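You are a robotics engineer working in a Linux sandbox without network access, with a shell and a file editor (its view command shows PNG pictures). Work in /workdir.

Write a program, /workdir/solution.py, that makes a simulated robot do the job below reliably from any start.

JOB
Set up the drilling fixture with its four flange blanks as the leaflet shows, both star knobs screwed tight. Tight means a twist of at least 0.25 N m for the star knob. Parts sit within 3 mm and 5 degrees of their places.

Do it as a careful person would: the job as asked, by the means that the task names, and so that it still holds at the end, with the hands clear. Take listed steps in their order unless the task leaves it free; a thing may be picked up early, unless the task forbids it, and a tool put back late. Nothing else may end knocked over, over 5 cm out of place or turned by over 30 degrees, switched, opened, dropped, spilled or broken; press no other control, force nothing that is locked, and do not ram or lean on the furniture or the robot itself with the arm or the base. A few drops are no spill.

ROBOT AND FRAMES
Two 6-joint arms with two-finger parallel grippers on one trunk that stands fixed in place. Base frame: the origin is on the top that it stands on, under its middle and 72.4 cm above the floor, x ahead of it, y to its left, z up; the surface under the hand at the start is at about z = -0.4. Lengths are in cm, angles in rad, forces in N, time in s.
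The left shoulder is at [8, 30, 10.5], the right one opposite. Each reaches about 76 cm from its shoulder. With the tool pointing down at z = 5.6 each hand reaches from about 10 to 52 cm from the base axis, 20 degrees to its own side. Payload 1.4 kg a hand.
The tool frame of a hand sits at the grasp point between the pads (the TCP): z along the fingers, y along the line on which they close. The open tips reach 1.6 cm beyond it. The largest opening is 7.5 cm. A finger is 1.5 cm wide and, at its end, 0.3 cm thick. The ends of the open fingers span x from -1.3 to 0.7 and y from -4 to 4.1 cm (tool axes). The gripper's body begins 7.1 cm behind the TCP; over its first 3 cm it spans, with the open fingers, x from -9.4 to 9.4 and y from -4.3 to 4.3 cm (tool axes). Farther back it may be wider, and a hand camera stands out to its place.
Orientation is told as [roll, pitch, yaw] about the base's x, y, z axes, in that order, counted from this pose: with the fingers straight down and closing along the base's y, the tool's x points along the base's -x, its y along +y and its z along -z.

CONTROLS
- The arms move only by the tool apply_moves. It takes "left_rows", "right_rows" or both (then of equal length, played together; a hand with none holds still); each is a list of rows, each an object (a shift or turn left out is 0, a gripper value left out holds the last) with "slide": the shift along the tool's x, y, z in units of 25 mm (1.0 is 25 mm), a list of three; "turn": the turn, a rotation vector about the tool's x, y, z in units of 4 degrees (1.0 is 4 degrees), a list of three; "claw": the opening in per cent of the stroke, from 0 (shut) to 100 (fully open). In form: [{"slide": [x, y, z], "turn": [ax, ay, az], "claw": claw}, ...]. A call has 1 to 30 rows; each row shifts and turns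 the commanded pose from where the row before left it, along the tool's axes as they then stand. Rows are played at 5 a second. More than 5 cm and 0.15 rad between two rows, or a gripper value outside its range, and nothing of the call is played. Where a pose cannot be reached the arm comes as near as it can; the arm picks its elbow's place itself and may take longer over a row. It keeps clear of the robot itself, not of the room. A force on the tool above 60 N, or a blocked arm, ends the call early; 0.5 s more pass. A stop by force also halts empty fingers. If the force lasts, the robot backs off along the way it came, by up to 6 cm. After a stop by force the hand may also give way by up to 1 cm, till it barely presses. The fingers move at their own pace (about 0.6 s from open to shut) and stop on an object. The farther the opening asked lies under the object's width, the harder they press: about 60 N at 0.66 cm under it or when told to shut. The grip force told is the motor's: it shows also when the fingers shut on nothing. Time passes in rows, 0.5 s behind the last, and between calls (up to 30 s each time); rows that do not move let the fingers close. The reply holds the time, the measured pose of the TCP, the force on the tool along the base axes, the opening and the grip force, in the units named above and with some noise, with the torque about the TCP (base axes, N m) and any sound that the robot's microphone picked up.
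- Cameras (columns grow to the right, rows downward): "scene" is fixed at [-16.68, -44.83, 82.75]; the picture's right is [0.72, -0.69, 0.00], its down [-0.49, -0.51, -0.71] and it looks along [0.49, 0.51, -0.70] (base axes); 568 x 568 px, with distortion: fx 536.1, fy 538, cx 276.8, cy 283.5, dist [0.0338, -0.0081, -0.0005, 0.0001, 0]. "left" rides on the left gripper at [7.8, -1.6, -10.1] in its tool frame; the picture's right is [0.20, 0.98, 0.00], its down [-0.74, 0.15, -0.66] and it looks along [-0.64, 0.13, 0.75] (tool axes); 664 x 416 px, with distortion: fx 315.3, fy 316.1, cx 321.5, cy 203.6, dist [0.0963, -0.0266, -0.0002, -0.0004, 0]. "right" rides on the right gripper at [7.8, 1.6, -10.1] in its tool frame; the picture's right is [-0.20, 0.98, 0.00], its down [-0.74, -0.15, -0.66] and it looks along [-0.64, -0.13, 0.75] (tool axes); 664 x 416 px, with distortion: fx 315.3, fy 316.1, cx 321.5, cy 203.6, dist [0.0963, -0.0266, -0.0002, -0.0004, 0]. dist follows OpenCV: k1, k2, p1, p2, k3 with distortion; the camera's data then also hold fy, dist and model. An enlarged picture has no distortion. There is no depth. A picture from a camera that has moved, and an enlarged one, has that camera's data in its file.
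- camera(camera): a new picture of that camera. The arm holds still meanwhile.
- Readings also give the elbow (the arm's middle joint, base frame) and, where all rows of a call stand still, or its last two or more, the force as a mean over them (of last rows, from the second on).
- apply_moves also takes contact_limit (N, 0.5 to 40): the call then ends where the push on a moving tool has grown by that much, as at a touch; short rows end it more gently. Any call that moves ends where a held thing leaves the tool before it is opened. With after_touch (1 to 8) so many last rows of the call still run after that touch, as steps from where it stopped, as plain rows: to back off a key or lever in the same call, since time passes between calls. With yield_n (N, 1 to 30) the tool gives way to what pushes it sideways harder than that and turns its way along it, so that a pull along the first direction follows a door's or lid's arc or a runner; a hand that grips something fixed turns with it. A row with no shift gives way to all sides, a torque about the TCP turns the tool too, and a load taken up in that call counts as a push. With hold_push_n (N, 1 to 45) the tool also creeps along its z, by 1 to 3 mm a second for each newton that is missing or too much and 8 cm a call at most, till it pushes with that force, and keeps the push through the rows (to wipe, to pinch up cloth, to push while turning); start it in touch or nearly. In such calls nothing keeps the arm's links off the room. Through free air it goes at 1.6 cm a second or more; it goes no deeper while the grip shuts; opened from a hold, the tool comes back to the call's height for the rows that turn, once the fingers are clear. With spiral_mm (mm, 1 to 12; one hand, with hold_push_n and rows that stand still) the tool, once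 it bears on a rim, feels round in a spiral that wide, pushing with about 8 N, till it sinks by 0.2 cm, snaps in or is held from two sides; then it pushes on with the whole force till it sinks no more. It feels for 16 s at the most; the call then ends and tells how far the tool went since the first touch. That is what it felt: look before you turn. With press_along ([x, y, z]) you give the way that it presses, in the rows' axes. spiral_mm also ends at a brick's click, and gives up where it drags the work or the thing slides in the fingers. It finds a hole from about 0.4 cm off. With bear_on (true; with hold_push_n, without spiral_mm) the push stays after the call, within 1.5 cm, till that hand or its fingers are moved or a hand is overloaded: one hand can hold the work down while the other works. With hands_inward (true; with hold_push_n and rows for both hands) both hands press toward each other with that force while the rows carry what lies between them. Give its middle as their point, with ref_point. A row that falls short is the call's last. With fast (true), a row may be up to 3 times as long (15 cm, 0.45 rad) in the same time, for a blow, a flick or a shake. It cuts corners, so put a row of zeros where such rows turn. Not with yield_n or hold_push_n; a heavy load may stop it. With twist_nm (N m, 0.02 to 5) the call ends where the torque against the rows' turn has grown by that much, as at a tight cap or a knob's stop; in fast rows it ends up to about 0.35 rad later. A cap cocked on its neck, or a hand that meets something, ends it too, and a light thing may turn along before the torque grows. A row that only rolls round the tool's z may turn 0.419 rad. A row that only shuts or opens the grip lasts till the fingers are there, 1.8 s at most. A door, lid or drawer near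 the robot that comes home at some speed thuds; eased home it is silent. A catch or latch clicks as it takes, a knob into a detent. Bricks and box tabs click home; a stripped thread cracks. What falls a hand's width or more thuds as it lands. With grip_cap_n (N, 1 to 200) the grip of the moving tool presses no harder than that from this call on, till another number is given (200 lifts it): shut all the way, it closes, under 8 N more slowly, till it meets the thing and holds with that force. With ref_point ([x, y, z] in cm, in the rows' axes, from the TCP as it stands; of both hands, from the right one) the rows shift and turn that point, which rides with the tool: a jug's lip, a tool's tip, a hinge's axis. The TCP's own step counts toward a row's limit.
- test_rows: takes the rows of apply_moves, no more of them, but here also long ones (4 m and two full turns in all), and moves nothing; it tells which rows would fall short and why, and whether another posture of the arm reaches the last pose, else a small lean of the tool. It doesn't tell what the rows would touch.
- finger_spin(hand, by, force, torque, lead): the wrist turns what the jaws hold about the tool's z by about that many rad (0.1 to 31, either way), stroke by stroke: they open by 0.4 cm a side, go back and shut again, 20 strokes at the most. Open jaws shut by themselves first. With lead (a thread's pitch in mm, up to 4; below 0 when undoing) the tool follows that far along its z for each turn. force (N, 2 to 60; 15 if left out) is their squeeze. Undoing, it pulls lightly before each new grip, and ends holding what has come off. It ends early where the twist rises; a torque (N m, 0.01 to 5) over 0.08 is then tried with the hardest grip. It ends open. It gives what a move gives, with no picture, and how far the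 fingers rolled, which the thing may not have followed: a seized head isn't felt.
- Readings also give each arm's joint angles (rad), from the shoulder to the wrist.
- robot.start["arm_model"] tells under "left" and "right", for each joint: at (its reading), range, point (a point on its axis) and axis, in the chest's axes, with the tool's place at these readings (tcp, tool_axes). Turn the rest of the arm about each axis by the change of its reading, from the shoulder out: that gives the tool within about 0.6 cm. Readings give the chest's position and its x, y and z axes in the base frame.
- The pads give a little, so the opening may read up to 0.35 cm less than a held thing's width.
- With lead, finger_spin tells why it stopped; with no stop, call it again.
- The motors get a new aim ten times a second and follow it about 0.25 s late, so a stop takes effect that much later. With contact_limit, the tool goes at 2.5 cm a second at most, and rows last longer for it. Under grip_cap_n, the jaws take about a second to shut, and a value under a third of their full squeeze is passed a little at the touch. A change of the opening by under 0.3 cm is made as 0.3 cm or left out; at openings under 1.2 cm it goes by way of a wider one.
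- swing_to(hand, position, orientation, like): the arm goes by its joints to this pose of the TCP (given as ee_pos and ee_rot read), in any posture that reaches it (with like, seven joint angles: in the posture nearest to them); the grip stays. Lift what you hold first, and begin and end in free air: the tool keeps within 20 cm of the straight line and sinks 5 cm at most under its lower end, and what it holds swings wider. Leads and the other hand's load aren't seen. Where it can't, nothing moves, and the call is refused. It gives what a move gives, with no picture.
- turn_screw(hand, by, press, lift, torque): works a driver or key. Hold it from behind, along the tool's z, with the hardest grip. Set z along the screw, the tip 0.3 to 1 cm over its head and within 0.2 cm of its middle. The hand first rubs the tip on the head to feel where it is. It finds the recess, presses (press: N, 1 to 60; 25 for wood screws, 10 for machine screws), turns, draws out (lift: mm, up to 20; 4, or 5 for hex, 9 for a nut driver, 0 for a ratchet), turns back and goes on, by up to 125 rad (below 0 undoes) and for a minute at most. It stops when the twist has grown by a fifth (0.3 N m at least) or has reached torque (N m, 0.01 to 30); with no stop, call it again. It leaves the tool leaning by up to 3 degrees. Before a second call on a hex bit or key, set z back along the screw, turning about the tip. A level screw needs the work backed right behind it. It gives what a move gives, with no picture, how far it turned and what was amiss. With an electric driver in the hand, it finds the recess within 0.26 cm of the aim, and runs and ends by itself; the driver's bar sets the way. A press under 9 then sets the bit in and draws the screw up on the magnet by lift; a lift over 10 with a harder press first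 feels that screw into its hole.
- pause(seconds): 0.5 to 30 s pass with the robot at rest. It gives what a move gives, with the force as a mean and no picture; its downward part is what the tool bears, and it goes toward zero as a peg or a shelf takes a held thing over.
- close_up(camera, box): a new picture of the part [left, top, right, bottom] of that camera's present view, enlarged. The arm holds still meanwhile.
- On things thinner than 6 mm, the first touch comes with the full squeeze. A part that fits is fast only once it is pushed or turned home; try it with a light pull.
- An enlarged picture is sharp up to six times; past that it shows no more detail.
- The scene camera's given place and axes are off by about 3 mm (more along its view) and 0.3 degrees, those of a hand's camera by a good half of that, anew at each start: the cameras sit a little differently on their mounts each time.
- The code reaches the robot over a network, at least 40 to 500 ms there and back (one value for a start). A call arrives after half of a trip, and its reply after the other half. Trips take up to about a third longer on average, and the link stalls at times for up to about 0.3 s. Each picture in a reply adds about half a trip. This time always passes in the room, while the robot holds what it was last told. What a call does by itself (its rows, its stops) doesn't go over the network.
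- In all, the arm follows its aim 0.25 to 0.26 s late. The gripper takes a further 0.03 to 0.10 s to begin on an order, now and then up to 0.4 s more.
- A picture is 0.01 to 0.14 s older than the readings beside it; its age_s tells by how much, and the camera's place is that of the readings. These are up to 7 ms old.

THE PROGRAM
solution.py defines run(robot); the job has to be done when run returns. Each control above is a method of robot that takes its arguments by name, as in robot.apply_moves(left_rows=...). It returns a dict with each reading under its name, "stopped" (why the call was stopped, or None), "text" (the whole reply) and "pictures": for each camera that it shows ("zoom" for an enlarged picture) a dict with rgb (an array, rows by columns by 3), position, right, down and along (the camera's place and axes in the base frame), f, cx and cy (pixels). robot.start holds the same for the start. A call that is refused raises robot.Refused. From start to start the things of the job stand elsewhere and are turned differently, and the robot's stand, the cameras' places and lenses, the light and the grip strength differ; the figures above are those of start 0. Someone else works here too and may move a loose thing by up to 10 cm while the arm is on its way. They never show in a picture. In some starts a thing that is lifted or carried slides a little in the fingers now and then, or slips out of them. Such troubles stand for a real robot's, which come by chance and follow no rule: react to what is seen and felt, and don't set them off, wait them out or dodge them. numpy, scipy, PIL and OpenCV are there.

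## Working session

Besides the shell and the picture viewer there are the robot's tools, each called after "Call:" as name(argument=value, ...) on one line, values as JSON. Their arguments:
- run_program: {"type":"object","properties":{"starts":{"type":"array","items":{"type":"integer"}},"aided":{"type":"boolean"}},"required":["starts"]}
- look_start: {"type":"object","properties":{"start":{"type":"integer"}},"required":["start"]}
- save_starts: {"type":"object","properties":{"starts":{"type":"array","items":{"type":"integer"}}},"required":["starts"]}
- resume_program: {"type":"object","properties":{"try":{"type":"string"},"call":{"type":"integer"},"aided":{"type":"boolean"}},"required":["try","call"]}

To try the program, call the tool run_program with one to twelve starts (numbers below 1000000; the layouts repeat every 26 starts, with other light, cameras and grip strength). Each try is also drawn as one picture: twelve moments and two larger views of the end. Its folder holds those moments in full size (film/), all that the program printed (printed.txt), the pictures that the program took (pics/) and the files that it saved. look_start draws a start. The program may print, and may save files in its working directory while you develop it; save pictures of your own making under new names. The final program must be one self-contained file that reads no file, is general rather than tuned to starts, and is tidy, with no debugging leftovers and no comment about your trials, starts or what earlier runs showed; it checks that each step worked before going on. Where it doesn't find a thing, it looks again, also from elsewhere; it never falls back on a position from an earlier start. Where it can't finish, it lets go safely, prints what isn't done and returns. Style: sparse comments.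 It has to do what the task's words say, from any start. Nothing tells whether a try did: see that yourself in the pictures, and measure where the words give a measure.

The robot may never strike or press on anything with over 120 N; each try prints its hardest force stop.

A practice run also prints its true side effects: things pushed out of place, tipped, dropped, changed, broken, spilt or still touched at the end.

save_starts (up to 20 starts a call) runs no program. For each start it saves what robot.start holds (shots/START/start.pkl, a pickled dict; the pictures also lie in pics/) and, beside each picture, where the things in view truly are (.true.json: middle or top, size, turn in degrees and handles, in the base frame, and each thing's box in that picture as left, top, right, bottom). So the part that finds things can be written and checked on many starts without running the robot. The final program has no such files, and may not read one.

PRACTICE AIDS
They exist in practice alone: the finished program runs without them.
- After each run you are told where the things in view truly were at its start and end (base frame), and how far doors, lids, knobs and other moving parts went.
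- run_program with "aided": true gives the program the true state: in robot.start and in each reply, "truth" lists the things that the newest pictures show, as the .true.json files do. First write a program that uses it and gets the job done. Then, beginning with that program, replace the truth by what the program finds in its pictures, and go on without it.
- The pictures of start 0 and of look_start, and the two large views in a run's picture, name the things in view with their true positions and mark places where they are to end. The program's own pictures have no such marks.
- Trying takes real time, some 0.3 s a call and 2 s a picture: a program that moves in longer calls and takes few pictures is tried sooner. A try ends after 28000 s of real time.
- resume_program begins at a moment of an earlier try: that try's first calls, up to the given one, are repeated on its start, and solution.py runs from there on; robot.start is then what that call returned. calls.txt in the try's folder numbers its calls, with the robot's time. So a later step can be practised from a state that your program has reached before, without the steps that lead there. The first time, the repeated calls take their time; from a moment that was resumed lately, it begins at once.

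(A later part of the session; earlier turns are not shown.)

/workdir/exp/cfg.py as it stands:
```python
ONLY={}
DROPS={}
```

```bash
cd /workdir && wc -l src/*.py && cat build.py mk.sh ed.py
```

```text
    94 src/10_base.py
    81 src/20_kin.py
    94 src/25_clear.py
   166 src/30_shapes.py
    45 src/35_parts.py
   174 src/40_view.py
    88 src/50_room.py
    64 src/55_calib.py
    61 src/58_route.py
   337 src/60_arm.py
    95 src/65_find.py
   222 src/70_spot.py
   189 src/75_survey.py
   183 src/80_plan.py
   286 src/85_handle.py
   123 src/87_knob.py
    88 src/90_job.py
    28 src/95_run.py
  2418 total
import sys,glob
def source(extra=()):
    return ''.join(open(f).read() for f in sorted(glob.glob('/workdir/src/*.py')))+''.join('\n\n'+open(f).read() for f in extra)
if __name__=='__main__':
    open('/workdir/lib.py','w').write(source())
    open('/workdir/solution.py','w').write(source(sys.argv[1:]))
    compile(open('/workdir/solution.py').read(),'solution.py','exec')
python build.py exp/state.py exp/dbg.py exp/cfg.py exp/full.py
def sub(f,a,b,n=1):
    import glob
    f=glob.glob('/workdir/src/'+f+'*')[0] if f[0].isdigit() else f
    s=open(f).read();assert a in s,(f,a);open(f,'w').write(s.replace(a,b,n))
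def between(f,a,b,new):
    """replaces from the start of a up to (not including) b"""
    import glob
    f=glob.glob('/workdir/src/'+f+'*')[0] if f[0].isdigit() else f
    s=open(f).read();i=s.index(a);j=s.index(b,i+1) if b else len(s);open(f,'w').write(s[:i]+new+s[j:])
```

```bash
cd /workdir && cat src/60_arm.py
```

```text
def fewest_joints(J, off, choices):
    """Joints move in jerks, so a small error is left to few of them, and to those with short levers."""
    for joints in choices:
        A = J[:, joints]
        x = np.linalg.solve(A.T @ A + np.eye(len(joints)) / 0.15 ** 2, A.T @ off)
        if norm(off - A @ x) < 0.8 and abs(x).max() < 0.06:
            break
    return np.eye(6)[:, joints] @ x


class Arm:
    """Joint angles are those that the robot reads; poses are the true ones."""
    STROKE = 7.5
    FRICTION = np.array([0.006, 0.004, 0.004, 0.012, 0.012, 0.011])
    LOAD_FRICTION = np.array([0, 0.0021, 0.0021, 0.005, 0.01, 0])
    WORKING, FOLDED = np.array([[0, 0.5, 1.4, 1.2, 0, 0], [0, -0.5, 2.0, 1.45, 0, 0]])

    def __init__(self, rig, name):
        start = rig.robot.start
        self.rig, self.room, self.name, self.other = rig, rig.room, name, None
        self.nominal = Kinematics(start['arm_model'][name], start['chest position'])
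        self.side = np.sign(self.nominal.base[1])
        self.q, self.heading = self.nominal.from_reading(start[name + '_joint angles']), np.zeros(6)
        self.read(start)
        self.calibration = Calibration(self.nominal, inverse(self.nominal.tool(self.q)) @ camera_pose(start['pictures'][name]))
        self.true = self.calibration.kinematics
        self.command, self.tracked = self.q, False
        self.lead = np.outer([-1, 1], np.ones(6))
        self.bias = np.zeros(6)
        self.held, self.parked, self.failures = None, False, []
        self.rest = self.resting_postures()[0]

    def read(self, reply):
        q = self.nominal.from_reading(reply[self.name + '_joint angles'])
        tool = self.nominal.tool(q)
        R = Rotation.from_euler('xyz', reply[self.name + '_ee_rot']).as_matrix() @ TOOL_DOWN
        off = np.r_[reply[self.name + '_ee_pos'] - tool[:3, 3], rotvec(R @ tool[:3, :3].T)]
        J = self.nominal.jacobian(q, tool[:3, 3])
        q = q + J.T @ np.linalg.solve(J @ J.T + np.diag([600] * 3 + [1] * 3), off)
        self.heading = np.clip(self.heading + (q - self.q) / 0.006, -1, 1)
        self.q, self.opening = q, reply[self.name + '_opening']
        self.force, self.torque = reply[self.name + '_contact_force'], reply[self.name + '_torque']

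    def error(self, q, heading=np.zeros(6)):
        return self.calibration.error(self.calibration.causes(q, heading)) + self.bias

    def pose(self):
        return self.true.tool(self.q + self.error(self.q, self.heading))

    def jacobian(self, point):
        return self.true.jacobian(self.q + self.error(self.q, self.heading), point)

    def solve(self, poses):
        """Rough joint angles for any array of poses, and their distance from the limits."""
        q, room = self.true.solve(poses)
        q = q - self.error(self.WORKING)
        bend = np.where(room < -0.15, room, q[..., 2] - Kinematics.FORE_BEND - 0.22)
        return q, np.minimum(np.minimum(q - self.true.low, self.true.high - q).min(-1), bend)

    def joints_for(self, pose):
        true = self.true.solve(pose)[0]
        q = true - self.error(self.q, self.heading)
        return true - self.error(q, np.clip(self.heading + (q - self.q) / 0.006, -1, 1))

    def holds_on(self):
        return self.held is not None and self.opening > 0.7 * self.held.width

    def shape(self):
        beads_ = [hand_beads(self.opening)]
        return np.vstack(beads_ + ([carried(self.held.solid, self.held.pose)] if self.held else []))

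    def spheres(self, q):
        links = self.true.links(q + self.error(self.WORKING))
        return np.concatenate([placed(T, shape) for T, shape in zip(links, LINKS + [HAND_ROUGHLY])], -2)

    def body_clearance(self, joints, shape, blocks, other=None):
        """How far the links stay from the blocks, and links and hand from the rest of the robot."""
        upper, fore, wrist, tool = self.true.links(joints + self.error(self.WORKING))
        links = np.concatenate([placed(upper, LINKS[0][-1:]), placed(fore, LINKS[1]), placed(wrist, LINKS[2])], -2)
        robot = np.vstack([POLE + [*self.room.origin, 0], self.other.spheres(self.other.rest if other is None else other)])
        own = clearance(placed(inverse(upper) @ tool, shape), UPPER_ARM) + 1.0
        outer = gap_between(np.concatenate([links, placed(tool, shape)], -2), robot) - 0.3
        upper, _, _, tool = self.nominal.links(joints)
        as_read = np.minimum(clearance(placed(inverse(upper) @ tool, shape), UPPER_ARM), clearance(placed(tool, shape), ARM_BASES))
        return np.min([clearance(links, blocks), outer, own, as_read + 0.3], axis=0)

    def clearance(self, joints, shape, blocks, other=None):
        hand = placed(self.true.tool(joints + self.error(self.WORKING)), shape)
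        return np.minimum(clearance(hand, blocks), self.body_clearance(joints, shape, blocks, other))

    def rows_to(self, path):
        rows, last = [], self.command
        for q in path:
            tools = self.nominal.tool(np.linspace(last, q, 6))
            moves = np.array([difference(a, b) for a, b in zip(tools, tools[1:])])
            count = int(5 * max(norm(moves[:, :3], axis=1).max() / 4.6, norm(moves[:, 3:], axis=1).max() / 0.14)) + 1
            between = np.linspace(last, q, count + 1)
            tools = self.nominal.tool(between)
            for a, b, end in zip(tools, tools[1:], between[1:]):
                d = difference(a, b)
                rows.append(({'slide': (d[:3] / 2.5).tolist(), 'turn': (d[3:] / DEG / 4).tolist()}, end))
            last = q
        return rows

    def regain_track(self):
        """Rows are steps from the commanded pose, which a stop or a swerve of the robot's own shifts; this sets it anew."""
        q = np.clip(self.q - [0, 0.03, 0, 0, 0, 0], self.true.low + 0.02, self.true.high - 0.02)
        tool = self.nominal.tool(q)
        angles = Rotation.from_matrix(tool[:3, :3] @ TOOL_DOWN).as_euler('xyz')
        with contextlib.suppress(Trouble):
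            if not self.rig.call('swing_to', hand=self.name, position=tool[:3, 3].tolist(), orientation=angles.tolist(),
                                 like=self.nominal.to_reading(q))['stopped']:
                self.command, self.tracked = q, True
                self.lead += np.clip(self.lead.mean(0), -0.3, 0.3) - self.lead.mean(0)

    def play(self, path, opening=None, still=3, **options):
        """Commands the joints through the path; returns why the robot stopped early, if it did."""
        rows = self.rows_to([*path] + [path[-1]] * still)
        if opening is not None:
            rows[0][0]['claw'] = float(np.clip(100 * opening / self.STROKE, 0, 100))
        for first in range(0, len(rows), 30):
            batch, ends = zip(*rows[first:first + 30])
            reply = self.rig.call('apply_moves', **{self.name + '_rows': list(batch)}, **options)
            if reply['stopped']:
                return reply['stopped']
            if 'out of reach' not in reply['text']:
                self.command = ends[-1]
        return None

    def friction(self, q):
        """How far the joints trail their commands."""
        return self.FRICTION + self.LOAD_FRICTION * abs(self.nominal.weight_torques(q))

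    def led(self, path):
        """The commands that draw the joints along the path against their friction."""
        way = np.clip(np.diff(np.vstack([self.q, path]), axis=0) / 0.001, -1, 1)
        leads = (self.lead.mean(0) + way * (self.lead[1] - self.lead[0]) / 2) * [self.friction(q) for q in path]
        return np.clip(path + leads, self.true.low + 0.002, self.true.high - 0.002)

    def move(self, path, opening=None):
        """Takes the joints through free air, and learns from where they stop how far to lead them."""
        start, last = self.q, np.diff(np.vstack([self.q, path]), axis=0)[-1]
        stopped = self.play(self.led(np.array(path)), opening)
        off = difference(*self.nominal.tool([self.q, path[-1]]))
        if stopped or norm(off[:3]) > 2.5 or norm(off[3:]) > 0.1 or abs(self.q - path[-1]).max() > 0.2:
            self.tracked = False
            raise Trouble('the %s arm fell short (%s)' % (self.name, stopped))
        misses = np.clip((path[-1] - self.q) / self.friction(self.q), -0.6, 0.6)
        for j in np.flatnonzero(abs(last) > 0.001):
            self.lead[int(last[j] > 0), j] += misses[j] * (0.35 if abs(self.q[j] - start[j]) > 0.0015 else 0.7)
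        self.lead = np.clip(self.lead, [[-2.4], [0.1]], [[-0.1], [2.4]])

    def line(self, poses, step):
        path = []
        for a, b in zip([self.pose(), *poses], poses):
            d = difference(a, b)
            count = int(max(norm(d[:3]) / step, norm(d[3:]) / 0.12)) + 1
            path += [self.joints_for(blend(a, b, (k + 1) / count)) for k in range(count)]

    def glide(self, poses, step=1.0, free=True):
        """Takes the hand along straight lines through the poses."""
        path = self.line(poses, step)
        if free:
            self.move(path)
        elif stopped := self.play(self.led(path)):
            raise Trouble('the %s hand was held up (%s)' % (self.name, stopped))

    def settle(self, pose, allowed):
        """Takes the hand to a pose, and trims it until it is about that near."""
        self.glide([pose], 0.4)
        for attempt in range(9):
            now, scale = self.pose(), np.repeat([allowed, 0.04], 3) * (1 + (attempt / 5) ** 2)
            off = np.r_[pose[:3, 3] - now[:3, 3], rotvec(pose[:3, :3] @ now[:3, :3].T)] / scale
            if norm(off) < 1.2:
                return
            if attempt > 1 and norm((off * scale)[:3]) > 1.0:
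                break
            self.move([self.q + fewest_joints(self.jacobian(now[:3, 3]) / scale[:, None], off, (
                [3], [4], [3, 4], [1], [1, 3], [1, 4], [1, 3, 4], [0, 1, 3, 4, 5], range(6)))])
        raise Trouble('the %s hand does not get there' % self.name)

    def grip(self, opening, **options):
        self.play(self.led([self.q]), opening, **options)

    def travel(self, goal, opening=None):
        self.parked = False
        if not self.tracked:
            self.regain_track()
        shape = self.shape() if opening is None else np.vstack([self.shape(), hand_beads(opening)])
        path = Router(self, goal, shape).waypoints()
        before = np.vstack([self.q, path])[-2]
        easing = goal + (before - goal) * min(0.5, 0.03 / max(abs(before - goal).max(), 1e-6))
        self.bias = np.zeros(6)
        self.move(np.vstack([path[:-1], easing, goal]), opening)

    def resting_postures(self):
        """Postures out of the way, those that hide the least of the table first."""
        spots = np.array([(x, y, 0) for x in range(8, 60, 4) for y in range(-62, 63, 4)], float)
        weights = np.exp(-((spots[:, 0] - 35) / 22) ** 2 - (spots[:, 1] / 45) ** 2)
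        eye = self.rig.scene.pose[:3, 3]

        def cost(q):
            spheres = self.spheres(q)
            offsets = spheres[:, :3] - eye
            hidden = (norm(offsets, axis=1) ** 2 - (unit(spots - eye) @ offsets.T) ** 2 < spheres[:, 3] ** 2).any(1)
            return weights @ hidden + 3 * abs(q[0]) - 10 * clearance(spheres, self.room.walls())

        bends = [self.FOLDED[1:4]] + [(-0.3, 1.85, 1.3), (0.3, 1.25, 1.3)] * len(self.room.walls())
        return sorted((np.array([self.side * yaw, *bend, 0, 0]) for yaw in (0.9, 1.3, 1.7, 2.1) for bend in bends), key=cost)

    def park(self):
        self.travel(self.rest)
        self.parked = True

    def viewpoints(self, point, near, far, count=300):
        """Postures from which the hand camera looks down at the point."""
        rng = self.rig.random
        bearing = np.arctan2(*(point - self.true.base)[1::-1])
        pitch, swing, roll = rng.uniform([-0.75, -0.5, -1.9], [0.45, 0.5, 1.9], (count, 3)).T
        R = about(2, bearing) @ about(1, pitch) @ about(0, swing) @ about(2, roll) @ TOOL_DOWN
        mount = self.calibration.mount
        sight = mount[:3, :3] @ unit([0, -0.33, 1])
        aims = mount[:3, 3] + rng.uniform(near, far, (count, 1)) * sight
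        joints, room = self.solve(frame(point - (R @ aims[..., None])[..., 0], R))
        joints = joints[(room > 0.06) & ((R @ sight)[:, 2] < -0.62)]
        return joints[self.clearance(joints, self.shape(), self.room.blocks() + [slab(400, 400, -9, 4.5)]) > 2]

    def masked(self, view, before=None):
        for piece in finger_pieces(self.opening):
            view.hide(apply(view.pose @ inverse(self.calibration.mount), piece))
        self.rig.mask_robot(view, [self.other], before)
        return view

    def outlook(self, q):
        """What the hand camera would have in view in a posture."""
        view = blank_view(self.rig.robot.start['pictures'][self.name])
        view.pose = self.true.tool(q + self.error(q)) @ self.calibration.mount
        return self.masked(view)

    def look(self, point=None, radius=0):
        """A picture of all that the hand camera sees, or of the surroundings of a point."""
        return self.masked(self.rig.picture(self.name, self.pose() @ self.calibration.mount, point, radius), point)

    def calibrate_mount(self, views):
        lines = [(np.array(line) + [0, self.opening / 2, 0]) * [1, side, 1] for line in FINGER_RIDGES for side in (1, -1)]
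        ridges, mount = Ridges(lines, 0.2), self.calibration.given_mount
        views = [View(view.rgb, view.f, view.centre, mount) for view in views]
        fit = fit_edges(lambda x: [(view, nudged(mount, x), ridges, np.eye(4), ()) for view in views],
                        Calibration.SIGMA[3:9], 6)
        if fit.score > 0.5:
            self.calibration.add_mount(fit)

    def sight_plate(self, view, learn=True, extra=()):
        """Corrects the view and the calibration by the plate that it shows."""
        room, held = self.room, [Thing(self.held.kind, self.pose() @ self.held.pose)] if self.held else []
        marks = [Thing(t.kind, t.pose, LANDMARKS[t.kind]) for t in room.fitted if t.kind in LANDMARKS]
        covers = [t for t in room.fitted if t.kind not in LANDMARKS and t not in extra] + [*held, *extra]
        fit = locate_camera(view, fixture(room.plate) + marks, covers, 5 * np.sqrt(np.diag(self.calibration.doubt(self.q))))
        if fit.merit < 0.48 or fit.count < 25:
            return None
        view.pose = fit.camera
        if learn:
            self.calibration.add(self.q, self.heading, view.pose, fit.spread)
            self.bias = np.zeros(6)
        camera, scatter = self.pose() @ self.calibration.mount, 4 * Calibration.SCATTER
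        step = scatter @ np.linalg.solve(scatter + fit.spread / 4, difference(camera, view.pose))
        self.bias = self.bias + np.linalg.solve(self.jacobian(camera[:3, 3]), np.kron(np.eye(2), camera[:3, :3]) @ step)
        return fit

    def calibrate(self):
        views = []
        choices = list(self.viewpoints(self.room.plate[:3, 3], 22, 44, 600)[:120])
        for _ in range(12):
            if len(views) == 6 or not choices:
                break
            gains = [np.linalg.slogdet(self.calibration.doubt(q))[1] - 0.5 * abs(q - self.q).max() for q in choices]
            with contextlib.suppress(Trouble):
                self.travel(choices.pop(int(np.argmax(gains))), self.STROKE)
                view = self.look()
                if self.sight_plate(view):
                    views.append(view)
        if len(views) < 3:
            raise Trouble('the %s hand camera cannot make out the plate' % self.name)
        self.calibrate_mount(views[:3])
        return views


class Rig:
    def __init__(self, robot):
        self.robot, self.room, self.random = robot, Room(), np.random.default_rng(0)
        self.scene = blank_view(robot.start['pictures']['scene'])
        self.arms = [Arm(self, 'left'), Arm(self, 'right')]
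        self.arms[0].other, self.arms[1].other = self.arms[::-1]

    def call(self, control, **arguments):
        try:
            reply = getattr(self.robot, control)(**arguments)
        except self.robot.Refused as refusal:
            raise Trouble('%s was refused: %s' % (control, refusal))
        for arm in self.arms:
            if arm.name + '_ee_pos' in reply:
                arm.read(reply)
            if reply.get('stopped') or arm.name + ' hand out of reach' in reply.get('text', ''):
                arm.command, arm.tracked = arm.q, False
        return reply

    def picture(self, camera, pose, point=None, radius=0):
        whole = self.robot.start['pictures'][camera]
        size = np.array(whole['rgb'].shape[1::-1], float)
        box = np.r_[0, 0, size]
        if point is not None:
            local = apply(inverse(pose), point)
            half = np.minimum(max(whole['f'] * radius / max(local[2], 1), size[0] / 12), size / 2)
            middle = np.clip([whole['cx'], whole['cy']] + whole['f'] * local[:2] / max(local[2], 1), half, size - half)
            box = np.r_[np.ceil(middle - half), np.floor(middle + half)]
        zoom = self.call('close_up', camera=camera, box=box.tolist())['pictures']['zoom']
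        return View(zoom['rgb'], zoom['f'], (zoom['cx'], zoom['cy']), pose)

    def mask_robot(self, view, arms, before=None):
        """Blanks out the robot, or as much of it as is nearer than a point."""
        spheres = np.vstack([POLE + [*self.room.origin, 0]] + [arm.spheres(arm.q) for arm in arms])
        if before is not None:
            spheres = spheres[(spheres[:, :3] - before) @ (before - view.pose[:3, 3]) < 0]
        for centre, radius in zip(spheres[:, :3], spheres[:, 3] + 0.7):
            view.hide(centre + circle(radius, 0, 9)[0] @ turn_onto(EZ, unit(centre - view.pose[:3, 3])).T)

    def overlook(self, point=None, radius=0):
        view = self.picture('scene', self.scene.pose, point, radius)
        self.mask_robot(view, self.arms)
        return view

    def use(self, arm):
        if not arm.other.parked:
            arm.other.park()
```

```bash
cd /workdir && cat src/85_handle.py src/87_knob.py
```

```text
# ---------------------------------------------------------------- handling the parts

GRIP_FORCE = 30
STAND_OFF = 0.6


class Seat(Site):
    """A part's place on the fixture. It slides there by 'depth' from where it engages, the last 'slack' by itself."""
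    care = 45

    def __init__(self, plate, kind, at, height, depth, slack):
        super().__init__(kind, plate @ frame([*at, height], about(2, PI / 2)))
        self.depth, self.slack, self.rise = depth, slack, depth + 1.5

    def holds(self, thing):
        off = difference(self.pose, resting(thing) if self.kind in ('washer', 'spring') else thing.pose)
        return (thing.kind == self.kind and norm(off[:2]) < 0.3 and abs(off[2]) < 0.25 + self.slack / 2 and
                abs(thing.pose[2, 2]) > 0.99)


def nearest(poses, to):
    return poses[np.einsum('kij,ij->k', poses[:, :3, :3], to[:3, :3]).argmax()]


def resting(thing):
    """The part's pose, freed of a tilt that is only the fit's scatter."""
    pose = thing.pose
    if thing.kind in ('washer', 'spring') and pose[2, 2] < -0.3:
        pose = thing.flipped().pose
    return swayed(thing.solid, pose, np.r_[0, 0, 0, rotvec(turn_onto(pose[:3, 2], EZ))]) if pose[2, 2] > 0.955 else pose


def site_of(room, thing):
    pose = resting(thing)
    site = Site(thing.kind, shifted(pose, max(room.level - apply(pose, thing.solid.hull)[:, 2].min(), 0) * EZ), thing)
    x, y, z = apply(inverse(room.plate), pose[:3, 3])
    if cdist([(x, y)], STUDS).min() < 0.7:
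        site.rise = max(site.rise, STUD_HEIGHT + 1.2 - z)
    return site


def spot(survey, arm, thing):
    """Looks at a loose part from close by and brings its pose up to date."""
    room, centre = arm.room, thing.centre()
    view = arm.look(centre, thing.solid.reach + 3.5)
    view = unexplained(room, view) if room.over_plate(centre) else room.bare(view)
    near = view.facing(centre, 1.5 * thing.solid.reach, 24)
    found = refit(near, thing, room.near(thing))
    if found.score < 0.7:
        found = max(found, identify(room, view, centre, [thing.kind], 2.2) or found, key=lambda t: t.merit * (1 + 0.1 * (t is found)))
    if thing.kind == 'pin' or thing.kind == 'clamp' and abs(found.pose[2, 2]) < 0.4:
        found = max(found, refit(near, found.flipped(), room.near(thing)), key=lambda t: t.merit)
    if found.score < 0.42 or found.shown < 0.25 or not room.has_room_for(found):
        survey.refute(thing)
        survey.note(arm.look())
        raise Trouble('the %s is not where it was' % thing.kind)
    moved = norm(found.centre() - centre) + 5 * angle_between(resting(found)[:3, 2], resting(thing)[:3, 2])
    thing.pose, thing.eye, thing.quality, thing.weight = found.pose, found.eye, found.quality, max(thing.weight, 0.6)
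    return moved


def approach(survey, move):
    """Takes the open hand to above the part; returns whether the move still suits what it sees there."""
    arm, thing = move.arm, move.source.thing
    blocks = arm.room.blocks(without=[thing])
    opening = min((min(move.width + extra, arm.STROKE) for extra in (1.0, 1.4, 2.0)),
                  key=lambda o: crowding(placed(move.tool[None], wary_hand(o)), blocks)[0] - o -
                  9 * min(arm.body_clearance(arm.joints_for(move.tool), hand_beads(o), []), 2.5))
    arm.rig.use(arm)
    arm.travel(arm.joints_for(shifted(move.tool, move.source.rise * way_out(move.tool))), opening)
    moved = spot(survey, arm, thing)
    tool = nearest(site_of(arm.room, thing).poses() @ inverse(move.hold), move.tool)
    before, now = price_approach(arm, np.array([move.tool, tool]), np.full(2, move.width), move.source.rise, blocks)
    suits = moved < 3 and (now < before + 12 or moved < 0.7 + 0.4 * thing.surprises)
    thing.surprises = 0 if suits else thing.surprises + 1
    return suits


def pick(survey, move):
    arm, thing, out, opening = move.arm, move.source.thing, way_out(move.tool), move.arm.opening

    def aim():
        return nearest(Site(thing.kind, resting(thing), thing).poses() @ inverse(move.hold), move.tool)

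    tool = aim()
    try:
        arm.glide([shifted(tool, 0.9 * move.source.rise * out), shifted(tool, 0.9 * out)])
        if spot(survey, arm, thing) > 1.3:
            raise Trouble('the %s has moved' % thing.kind)
        tool = aim()
        arm.settle(tool, 0.2 if move.awkward else 0.12)
        arm.grip(0, grip_cap_n=GRIP_FORCE)
        if not any(-0.55 < arm.opening - grip[0] < 0.35 + 0.8 * move.awkward for grip in GRIPS[thing.kind]):
            arm.grip(opening)
            raise Trouble('the fingers missed the %s' % thing.kind)
        arm.held = Thing(thing.kind, inverse(arm.pose()) @ tool @ move.hold)
        arm.held.pose[1, 3], arm.held.width, arm.held.score = move.hold[1, 3], arm.opening, 0.6
        survey.last_taken = thing.kind
        survey.forget(thing)
    finally:
        arm.glide([shifted(tool, move.source.rise * out)], free=False)
    measure_held(arm)


def line_of_sight(arm):
    return unit(arm.held.centre() - arm.calibration.mount[:3, 3])


def measure_held(arm):
    """Finds out how the part sits between the fingers; returns how far it has slid."""
    held = arm.held
    if not arm.holds_on():
        raise Trouble('the %s has slipped out' % held.kind)
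    view = arm.look(apply(arm.pose(), held.centre()), 1.3 * held.solid.reach + 1.3)
    view.pose = arm.calibration.mount
    near = view.facing(held.centre(), held.solid.reach + 1.3, 40)
    covers = [Thing(t.kind, inverse(arm.pose()) @ t.pose, t.solid) for t in arm.room.furniture if t.kind == 'stud']
    square = swayed(held.solid, held.pose, np.r_[0, 0, 0, rotvec(turn_onto(held.pose[:3, 2], held.pose[:3, 2] * [1, 0, 1]))])
    likely = [held.pose] + [square] * (abs(held.pose[1, 2]) > 0.08).item()
    if held.kind == 'knob':
        likely += [held.pose @ frame(R=about(2, turn)) for turn in (-0.26, 0.26)]
    others = [frame([x, 0, 1.2 + z], about(1, turn)) @ shifted(square, -1.2 * EZ)
              for x, z, turn in itertools.product((0, -0.4, 0.4), (0, 0.4, -0.4, 0.8), (0, -0.25, 0.25))]
    sigma = (0.3, 0.05, 0.3, 0.03, 0.12, 0.05)
    fits = [refit(near, held, covers, sigma, 0.07, 1.0)]
    for starts in (likely, others):
        fits += [refit(near, Thing(held.kind, pose), covers, sigma, 0.25, 1.0) for pose in starts]
        best = max(fits, key=lambda found: found.score + 0.02 * (found in fits[:2]))
        if best.score > max(0.75 * held.score, 0.38):
            break
    if best.score < 0.3:
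        raise Trouble('the %s does not show between the fingers' % held.kind)
    step, sight = best.centre() - held.centre(), line_of_sight(arm)
    turn = angle_between(best.pose[:3, 2], held.pose[:3, 2])
    scatter = 0.5 * (step @ sight) * sight * (norm(np.cross(step, sight)) < 0.07)
    held.pose, held.score = shifted(best.pose, -scatter), best.score
    return norm(step) + 4 * turn


def bring(arm, site, check=True):
    """Carries the held part to above a site; returns the tool's pose for setting it down there."""
    for _ in range(3):
        (price,), (tool,) = price_site(arm, site, arm.held.pose[None], np.array([arm.opening]))
        if price >= NEVER:
            raise Trouble('the %s cannot be set down as it is held' % site.kind)
        arm.travel(arm.joints_for(shifted(tool, site.rise * EZ)))
        if not check or measure_held(arm) < 0.4:
            break
    return nearest(site.poses() @ inverse(arm.held.pose), tool)


def let_go(arm, rise):
    thing = Thing(arm.held.kind, arm.pose() @ arm.held.pose)
    arm.grip(min(arm.held.width + 1.2, arm.STROKE))
    arm.held = None
    arm.glide([shifted(arm.pose(), rise * way_out(arm.pose()))], free=False)
    return thing


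def put_down(survey, arm, site, check=True):
    tool = bring(arm, site, check)
    arm.glide([shifted(tool, 0.7 * EZ)], free=False)
    arm.glide([shifted(tool, -0.2 * EZ)], step=0.2, free=False)
    thing = let_go(arm, site.rise)
    thing.quality, thing.eye = survey.SETTLED / 2, arm.pose()[:3, 3]
    survey.add(thing)
    spot(survey, arm, thing)


def misfit(arm, seat, above):
    """Shift and turn, in the base's axes, from the held part to a pose above its seat."""
    part = arm.pose() @ arm.held.pose
    R = nearest(seat.poses(), part)[:3, :3] if seat.kind == 'clamp' else upright(part)[:3, :3]
    return np.r_[seat.pose[:3, 3] + above * EZ - part[:3, 3], rotvec(R @ part[:3, :3].T)]


def tool_over(arm, seat, above):
    part, off = arm.pose() @ arm.held.pose, misfit(arm, seat, above)
    return frame(part[:3, 3] + off[:3], rot(off[3:]) @ part[:3, :3]) @ inverse(arm.held.pose)


def line_up(arm, seat):
    """Sets the joints so that lowering the shoulder alone takes the part into its seat's mouth."""
    mouth = {'washer': 0.035, 'knob': 0.04, 'clamp': 0.045}.get(seat.kind, 0.06)
    allowed = np.array([mouth, mouth, 1, 0.02, 0.02, 0.02 if seat.kind == 'clamp' else 1])
    for attempt in range(12):
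        off = misfit(arm, seat, seat.depth)
        J = arm.jacobian((arm.pose() @ arm.held.pose)[:3, 3])
        swept = (np.eye(6) - np.outer(J[:, 1] / J[2, 1], np.eye(6)[2])) / (allowed * (1 + attempt / 8))[:, None]
        if norm(swept @ off) < 1.2 and off[2] < -0.1:
            return
        step = fewest_joints(swept @ J, swept @ off,
                             ([5], [3, 5], [4, 5], [3, 4, 5], [0, 3, 4, 5], [2, 3, 4, 5], [0, 2, 3, 4, 5]))
        gap = J[2] @ step - off[2]
        if not 0.25 < gap < 1.0:
            step[1] = (STAND_OFF - gap) / J[2, 1]
        arm.move([arm.q + step])
        arm.sight_plate(arm.look(), learn=False)


def lower_shoulder(arm, by):
    tip = (arm.pose() @ arm.held.pose)[:3, 3]
    step = -by / arm.jacobian(tip)[2, 1] * np.eye(6)[1]
    arm.play(arm.led(np.linspace(arm.q, arm.q + step, 3 + int(abs(by) / 0.25))[1:]))


def engage(arm, seat):
    """Brings the held part into the mouth of its seat, feeling along the way in which the camera is least sure."""
    if not arm.sight_plate(arm.look()):
        raise Trouble('the plate does not show')
    arm.regain_track()
    for farther in (0, 0.12, -0.15, 0.32, -0.35, 0, 0.55, -0.55):
        arm.glide([tool_over(arm, seat, seat.depth + STAND_OFF)])
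        arm.sight_plate(arm.look(), learn=False)
        measure_held(arm)
        seen, arm.held.pose = arm.held.pose, shifted(arm.held.pose, farther * line_of_sight(arm))
        line_up(arm, seat)
        for push in (0.5, 0.9):
            lower_shoulder(arm, push + max(farther, 0) - misfit(arm, seat, seat.depth)[2])
            if misfit(arm, seat, seat.depth)[2] > 0.3 + 0.7 * max(farther, 0):
                return
        arm.held.pose = seen
        arm.glide([shifted(arm.pose(), 0.9 * EZ)], free=False)
    raise Trouble('the %s does not find its seat' % seat.kind)


def push_home(arm, seat):
    """Slides the engaged part down, rocking it where it sticks."""
    track = tool_over(arm, seat, 0)

    def tool_at(height):
        return shifted(track, (seat.pose[2, 3] + height - (track @ arm.held.pose)[2, 3]) * EZ)

    if seat.depth > 1.5:
        arm.glide([tool_at(1.0)], step=0.4, free=False)
    for push, rocking in ((0.1, 0), (0.6, 0), (0.8, 0.03), (1.4, 0.06)):
        if rocking:
            goal = tool_at(-misfit(arm, seat, 0)[2] - push)
            ways = [rocking * about(2, a)[0] for a in np.arange(0, 4 * PI, 1.0)]
            arm.glide([frame(goal[:3, 3] + 4 * way, rot(way) @ goal[:3, :3]) for way in ways], step=0.3, free=False)
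        arm.glide([tool_at(seat.slack - push)], step=0.2, free=False)
        arm.sight_plate(arm.look(), learn=False)
        measure_held(arm)
        off = misfit(arm, seat, 0)
        if norm(off[:2]) > 0.9:
            break
        if -off[2] < 0.12 + 1.5 * seat.slack + min(push, 0.8) / 3:
            return
        if seat.kind == 'clamp':
            track = tool_over(arm, seat, 0)
    raise Trouble('the %s does not go home' % seat.kind)


def inspect(arm, thing):
    """What the hand camera shows of a part on the fixture."""
    arm.sight_plate(arm.look(), learn=False, extra=[thing])
    near = arm.look(thing.centre(), thing.solid.reach + 1.5).facing(thing.centre(), thing.solid.reach + 1, 30)
    starts = [thing.pose]
    if thing.kind == 'knob':
        starts = [thing.pose @ frame(z * EZ, about(2, turn)) for z in (0, 0.4, -0.4) for turn in (0, -0.26, 0.26)]
    return max((refit(near, Thing(thing.kind, pose), arm.room.near(thing), (0.1, 0.1, 0.3, 0.03, 0.03, 0.15), 0.25)
                for pose in starts), key=lambda found: found.score)


def fit(survey, arm, seat):
    tool = bring(arm, seat)
    try:
        engage(arm, seat)
        push_home(arm, seat)
    except Trouble:
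        if arm.holds_on():
            arm.failures.append(tool)
            arm.glide([shifted(arm.pose(), max(tool[2, 3] + seat.rise - arm.pose()[2, 3], 0) * EZ)], free=False)
            raise
    least = 0.3 if arm.holds_on() else 0.55
    let_go(arm, max(seat.rise, 3))
    found = inspect(arm, Thing(seat.kind, seat.pose))
    if found.score < least or not seat.holds(found):
        survey.doubt(seat.centre(), 8)
        if found.score > 0.55:
            survey.add(found)
        survey.note(arm.look())
        raise Trouble('the %s does not sit right' % seat.kind)
    arm.room.fitted.append(Thing(seat.kind, seat.pose))


# ---------------------------------------------------------------- the star knobs

PITCH, LOBE = 0.15, PI / 4
THREAD_START, KNOB_DOWN = 6.15, 5.3
SNUG, TIGHT = 0.3, 0.48


def best_stroke(arm, knob):
    """The hold and the stroke, of one to four lobes, that suit the arm best for turning the knob."""
    poses, _, prices = holds('knob')
    some, starts = np.flatnonzero(poses[:, 2, 2] < -0.6), spun(knob.pose, 24)
    tools = (starts[None] @ inverse(poses[some])[:, None]).reshape(-1, 4, 4)
    each = price_approach(arm, tools, np.full(len(tools), Turner.OPEN - 1), Turner.RISE, arm.room.blocks(without=[knob]))
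    worst = np.maximum.accumulate([np.roll(each.reshape(-1, 24), k, axis=1) for k in range(13)])[3::3, :, ::3]
    total = worst + prices[some, None] / 2 + 16 / np.arange(1, 5)[:, None, None]
    lobes, hold, start = np.unravel_index(total.argmin(), total.shape)
    return SimpleNamespace(price=total.min(), arm=arm, hold=poses[some[hold]], start=starts[3 * start], angle=(lobes + 1) * LOBE)


class Turner:
    """Screws down a knob that sits on its stud, stroke by stroke."""
    OPEN, RISE = 5.4, 2.5

    def __init__(self, rig, knob):
        self.rig, self.knob, self.arm, self.stroke, self.snug = rig, knob, None, None, SNUG

    def gap(self):
        return self.knob.pose[2, 3] - self.rig.room.plate[2, 3] - KNOB_DOWN

    def reach(self):
        """Looks how high the knob is and how its lobes stand, and puts the open fingers round it."""
        for _ in range(3):
            self.stroke = cheapest(*(best_stroke(arm, self.knob) for arm in ([self.arm] if self.arm else self.rig.arms)))
            if self.stroke.price >= NEVER:
                raise Trouble('no hand can turn the knob')
            arm = self.arm = self.stroke.arm
            self.rig.use(arm)
            arm.travel(arm.joints_for(shifted(self.tools(0.0), self.RISE * EZ)), self.OPEN)
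            found = inspect(arm, self.knob)
            seen = inverse(self.stroke.start) @ found.pose
            if found.score < 0.35 or norm(seen[:2, 3]) > 0.4:
                raise Trouble('the knob does not show on its stud')
            turn = wrap(np.arctan2(seen[1, 0], seen[0, 0]), LOBE)
            self.knob.pose = self.stroke.start = self.stroke.start @ frame(seen[2, 3] * EZ, about(2, turn))
            if abs(turn) < 0.1:
                break
        arm.settle(self.tools(0.0), 0.15)

    def knob_poses(self, angles):
        return self.stroke.start @ frame(-np.multiply.outer(angles, EZ) * PITCH / (2 * PI), about(2, -angles))

    def tools(self, angles):
        return self.knob_poses(angles) @ inverse(self.stroke.hold)

    def swing(self, first, last, press=0.0, **options):
        tools = shifted(self.tools(np.linspace(first, last, int(abs(last - first) / 0.125) + 2)[1:]), -press * EZ)
        stopped = self.arm.play(self.arm.led([self.arm.joints_for(tool) for tool in tools]), still=2, **options)
        if stopped and 'torque' not in stopped:
            raise Trouble('the hand was held up at the knob (%s)' % stopped)
        return stopped

    def run_down(self, press):
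        """Gives the knob some turns; returns whether it has begun to bear."""
        for _ in range(int(np.clip(self.gap() + 0.2, 0.25, 0.5) / PITCH * 2 * PI / self.stroke.angle) + 1):
            self.arm.grip(0, grip_cap_n=GRIP_FORCE)
            if self.swing(0, self.stroke.angle, press, twist_nm=self.snug):
                return True
            self.arm.grip(self.OPEN)
            self.knob.pose = self.stroke.start = shifted(self.stroke.start, -self.stroke.angle * PITCH / (2 * PI) * EZ)
            sunk = self.tools(self.stroke.angle)[2, 3] - self.arm.pose()[2, 3]
            self.swing(self.stroke.angle, 0, -np.clip(sunk, 0, 0.4))
        return False

    def twist(self):
        """The torque on the hand about the stud, the joints' friction included."""
        return (self.arm.torque + np.cross(self.arm.pose()[:3, 3] - self.knob.pose[:3, 3], self.arm.force) / 100)[2]

    def pull_tight(self):
        """Turns on in small steps; returns the twist that the knob bears beyond what the empty hand feels."""
        angles = np.linspace(0, LOBE, 16)
        idle = []
        for first, last in zip(angles[:3], angles[1:]):
            self.swing(first, last)
            idle.append(self.twist())
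        self.swing(angles[3], 0)
        self.arm.grip(0, grip_cap_n=200)
        felt = [0]
        for first, last in zip(angles, angles[1:]):
            self.swing(first, last)
            felt.append(self.twist() - np.median(idle))
            if min(felt[-2:]) > TIGHT or felt[-1] > 1.5 * TIGHT:
                return felt[-1]
        return min(felt[-2:])

    def withdraw(self):
        if self.arm:
            self.arm.grip(self.OPEN)
            self.arm.glide([shifted(self.arm.pose(), max(self.tools(0.0)[2, 3] + self.RISE - self.arm.pose()[2, 3], 0) * EZ)], free=False)

    def tighten(self):
        bears, press, last_gap = False, 0.2, np.inf
        for _ in range(25):
            try:
                self.reach()
                if bears and self.gap() < 0.35:
                    twist = self.pull_tight()
                    if twist > TIGHT:
                        return twist
                    bears, self.snug = twist > SNUG / 2, min(self.snug + 0.04, TIGHT)
                else:
                    press = 0.2 if self.gap() < max(last_gap - 0.15, 0.55) else min(press + 0.3, 1.1)
                    last_gap = self.gap()
                    bears = self.run_down(press)
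            except Trouble as trouble:
                print('Trying again:', trouble)
                if self.arm:
                    self.arm.failures.append(self.arm.pose())
            finally:
                with contextlib.suppress(Trouble):
                    self.withdraw()
        raise Trouble('a knob does not come tight')
```

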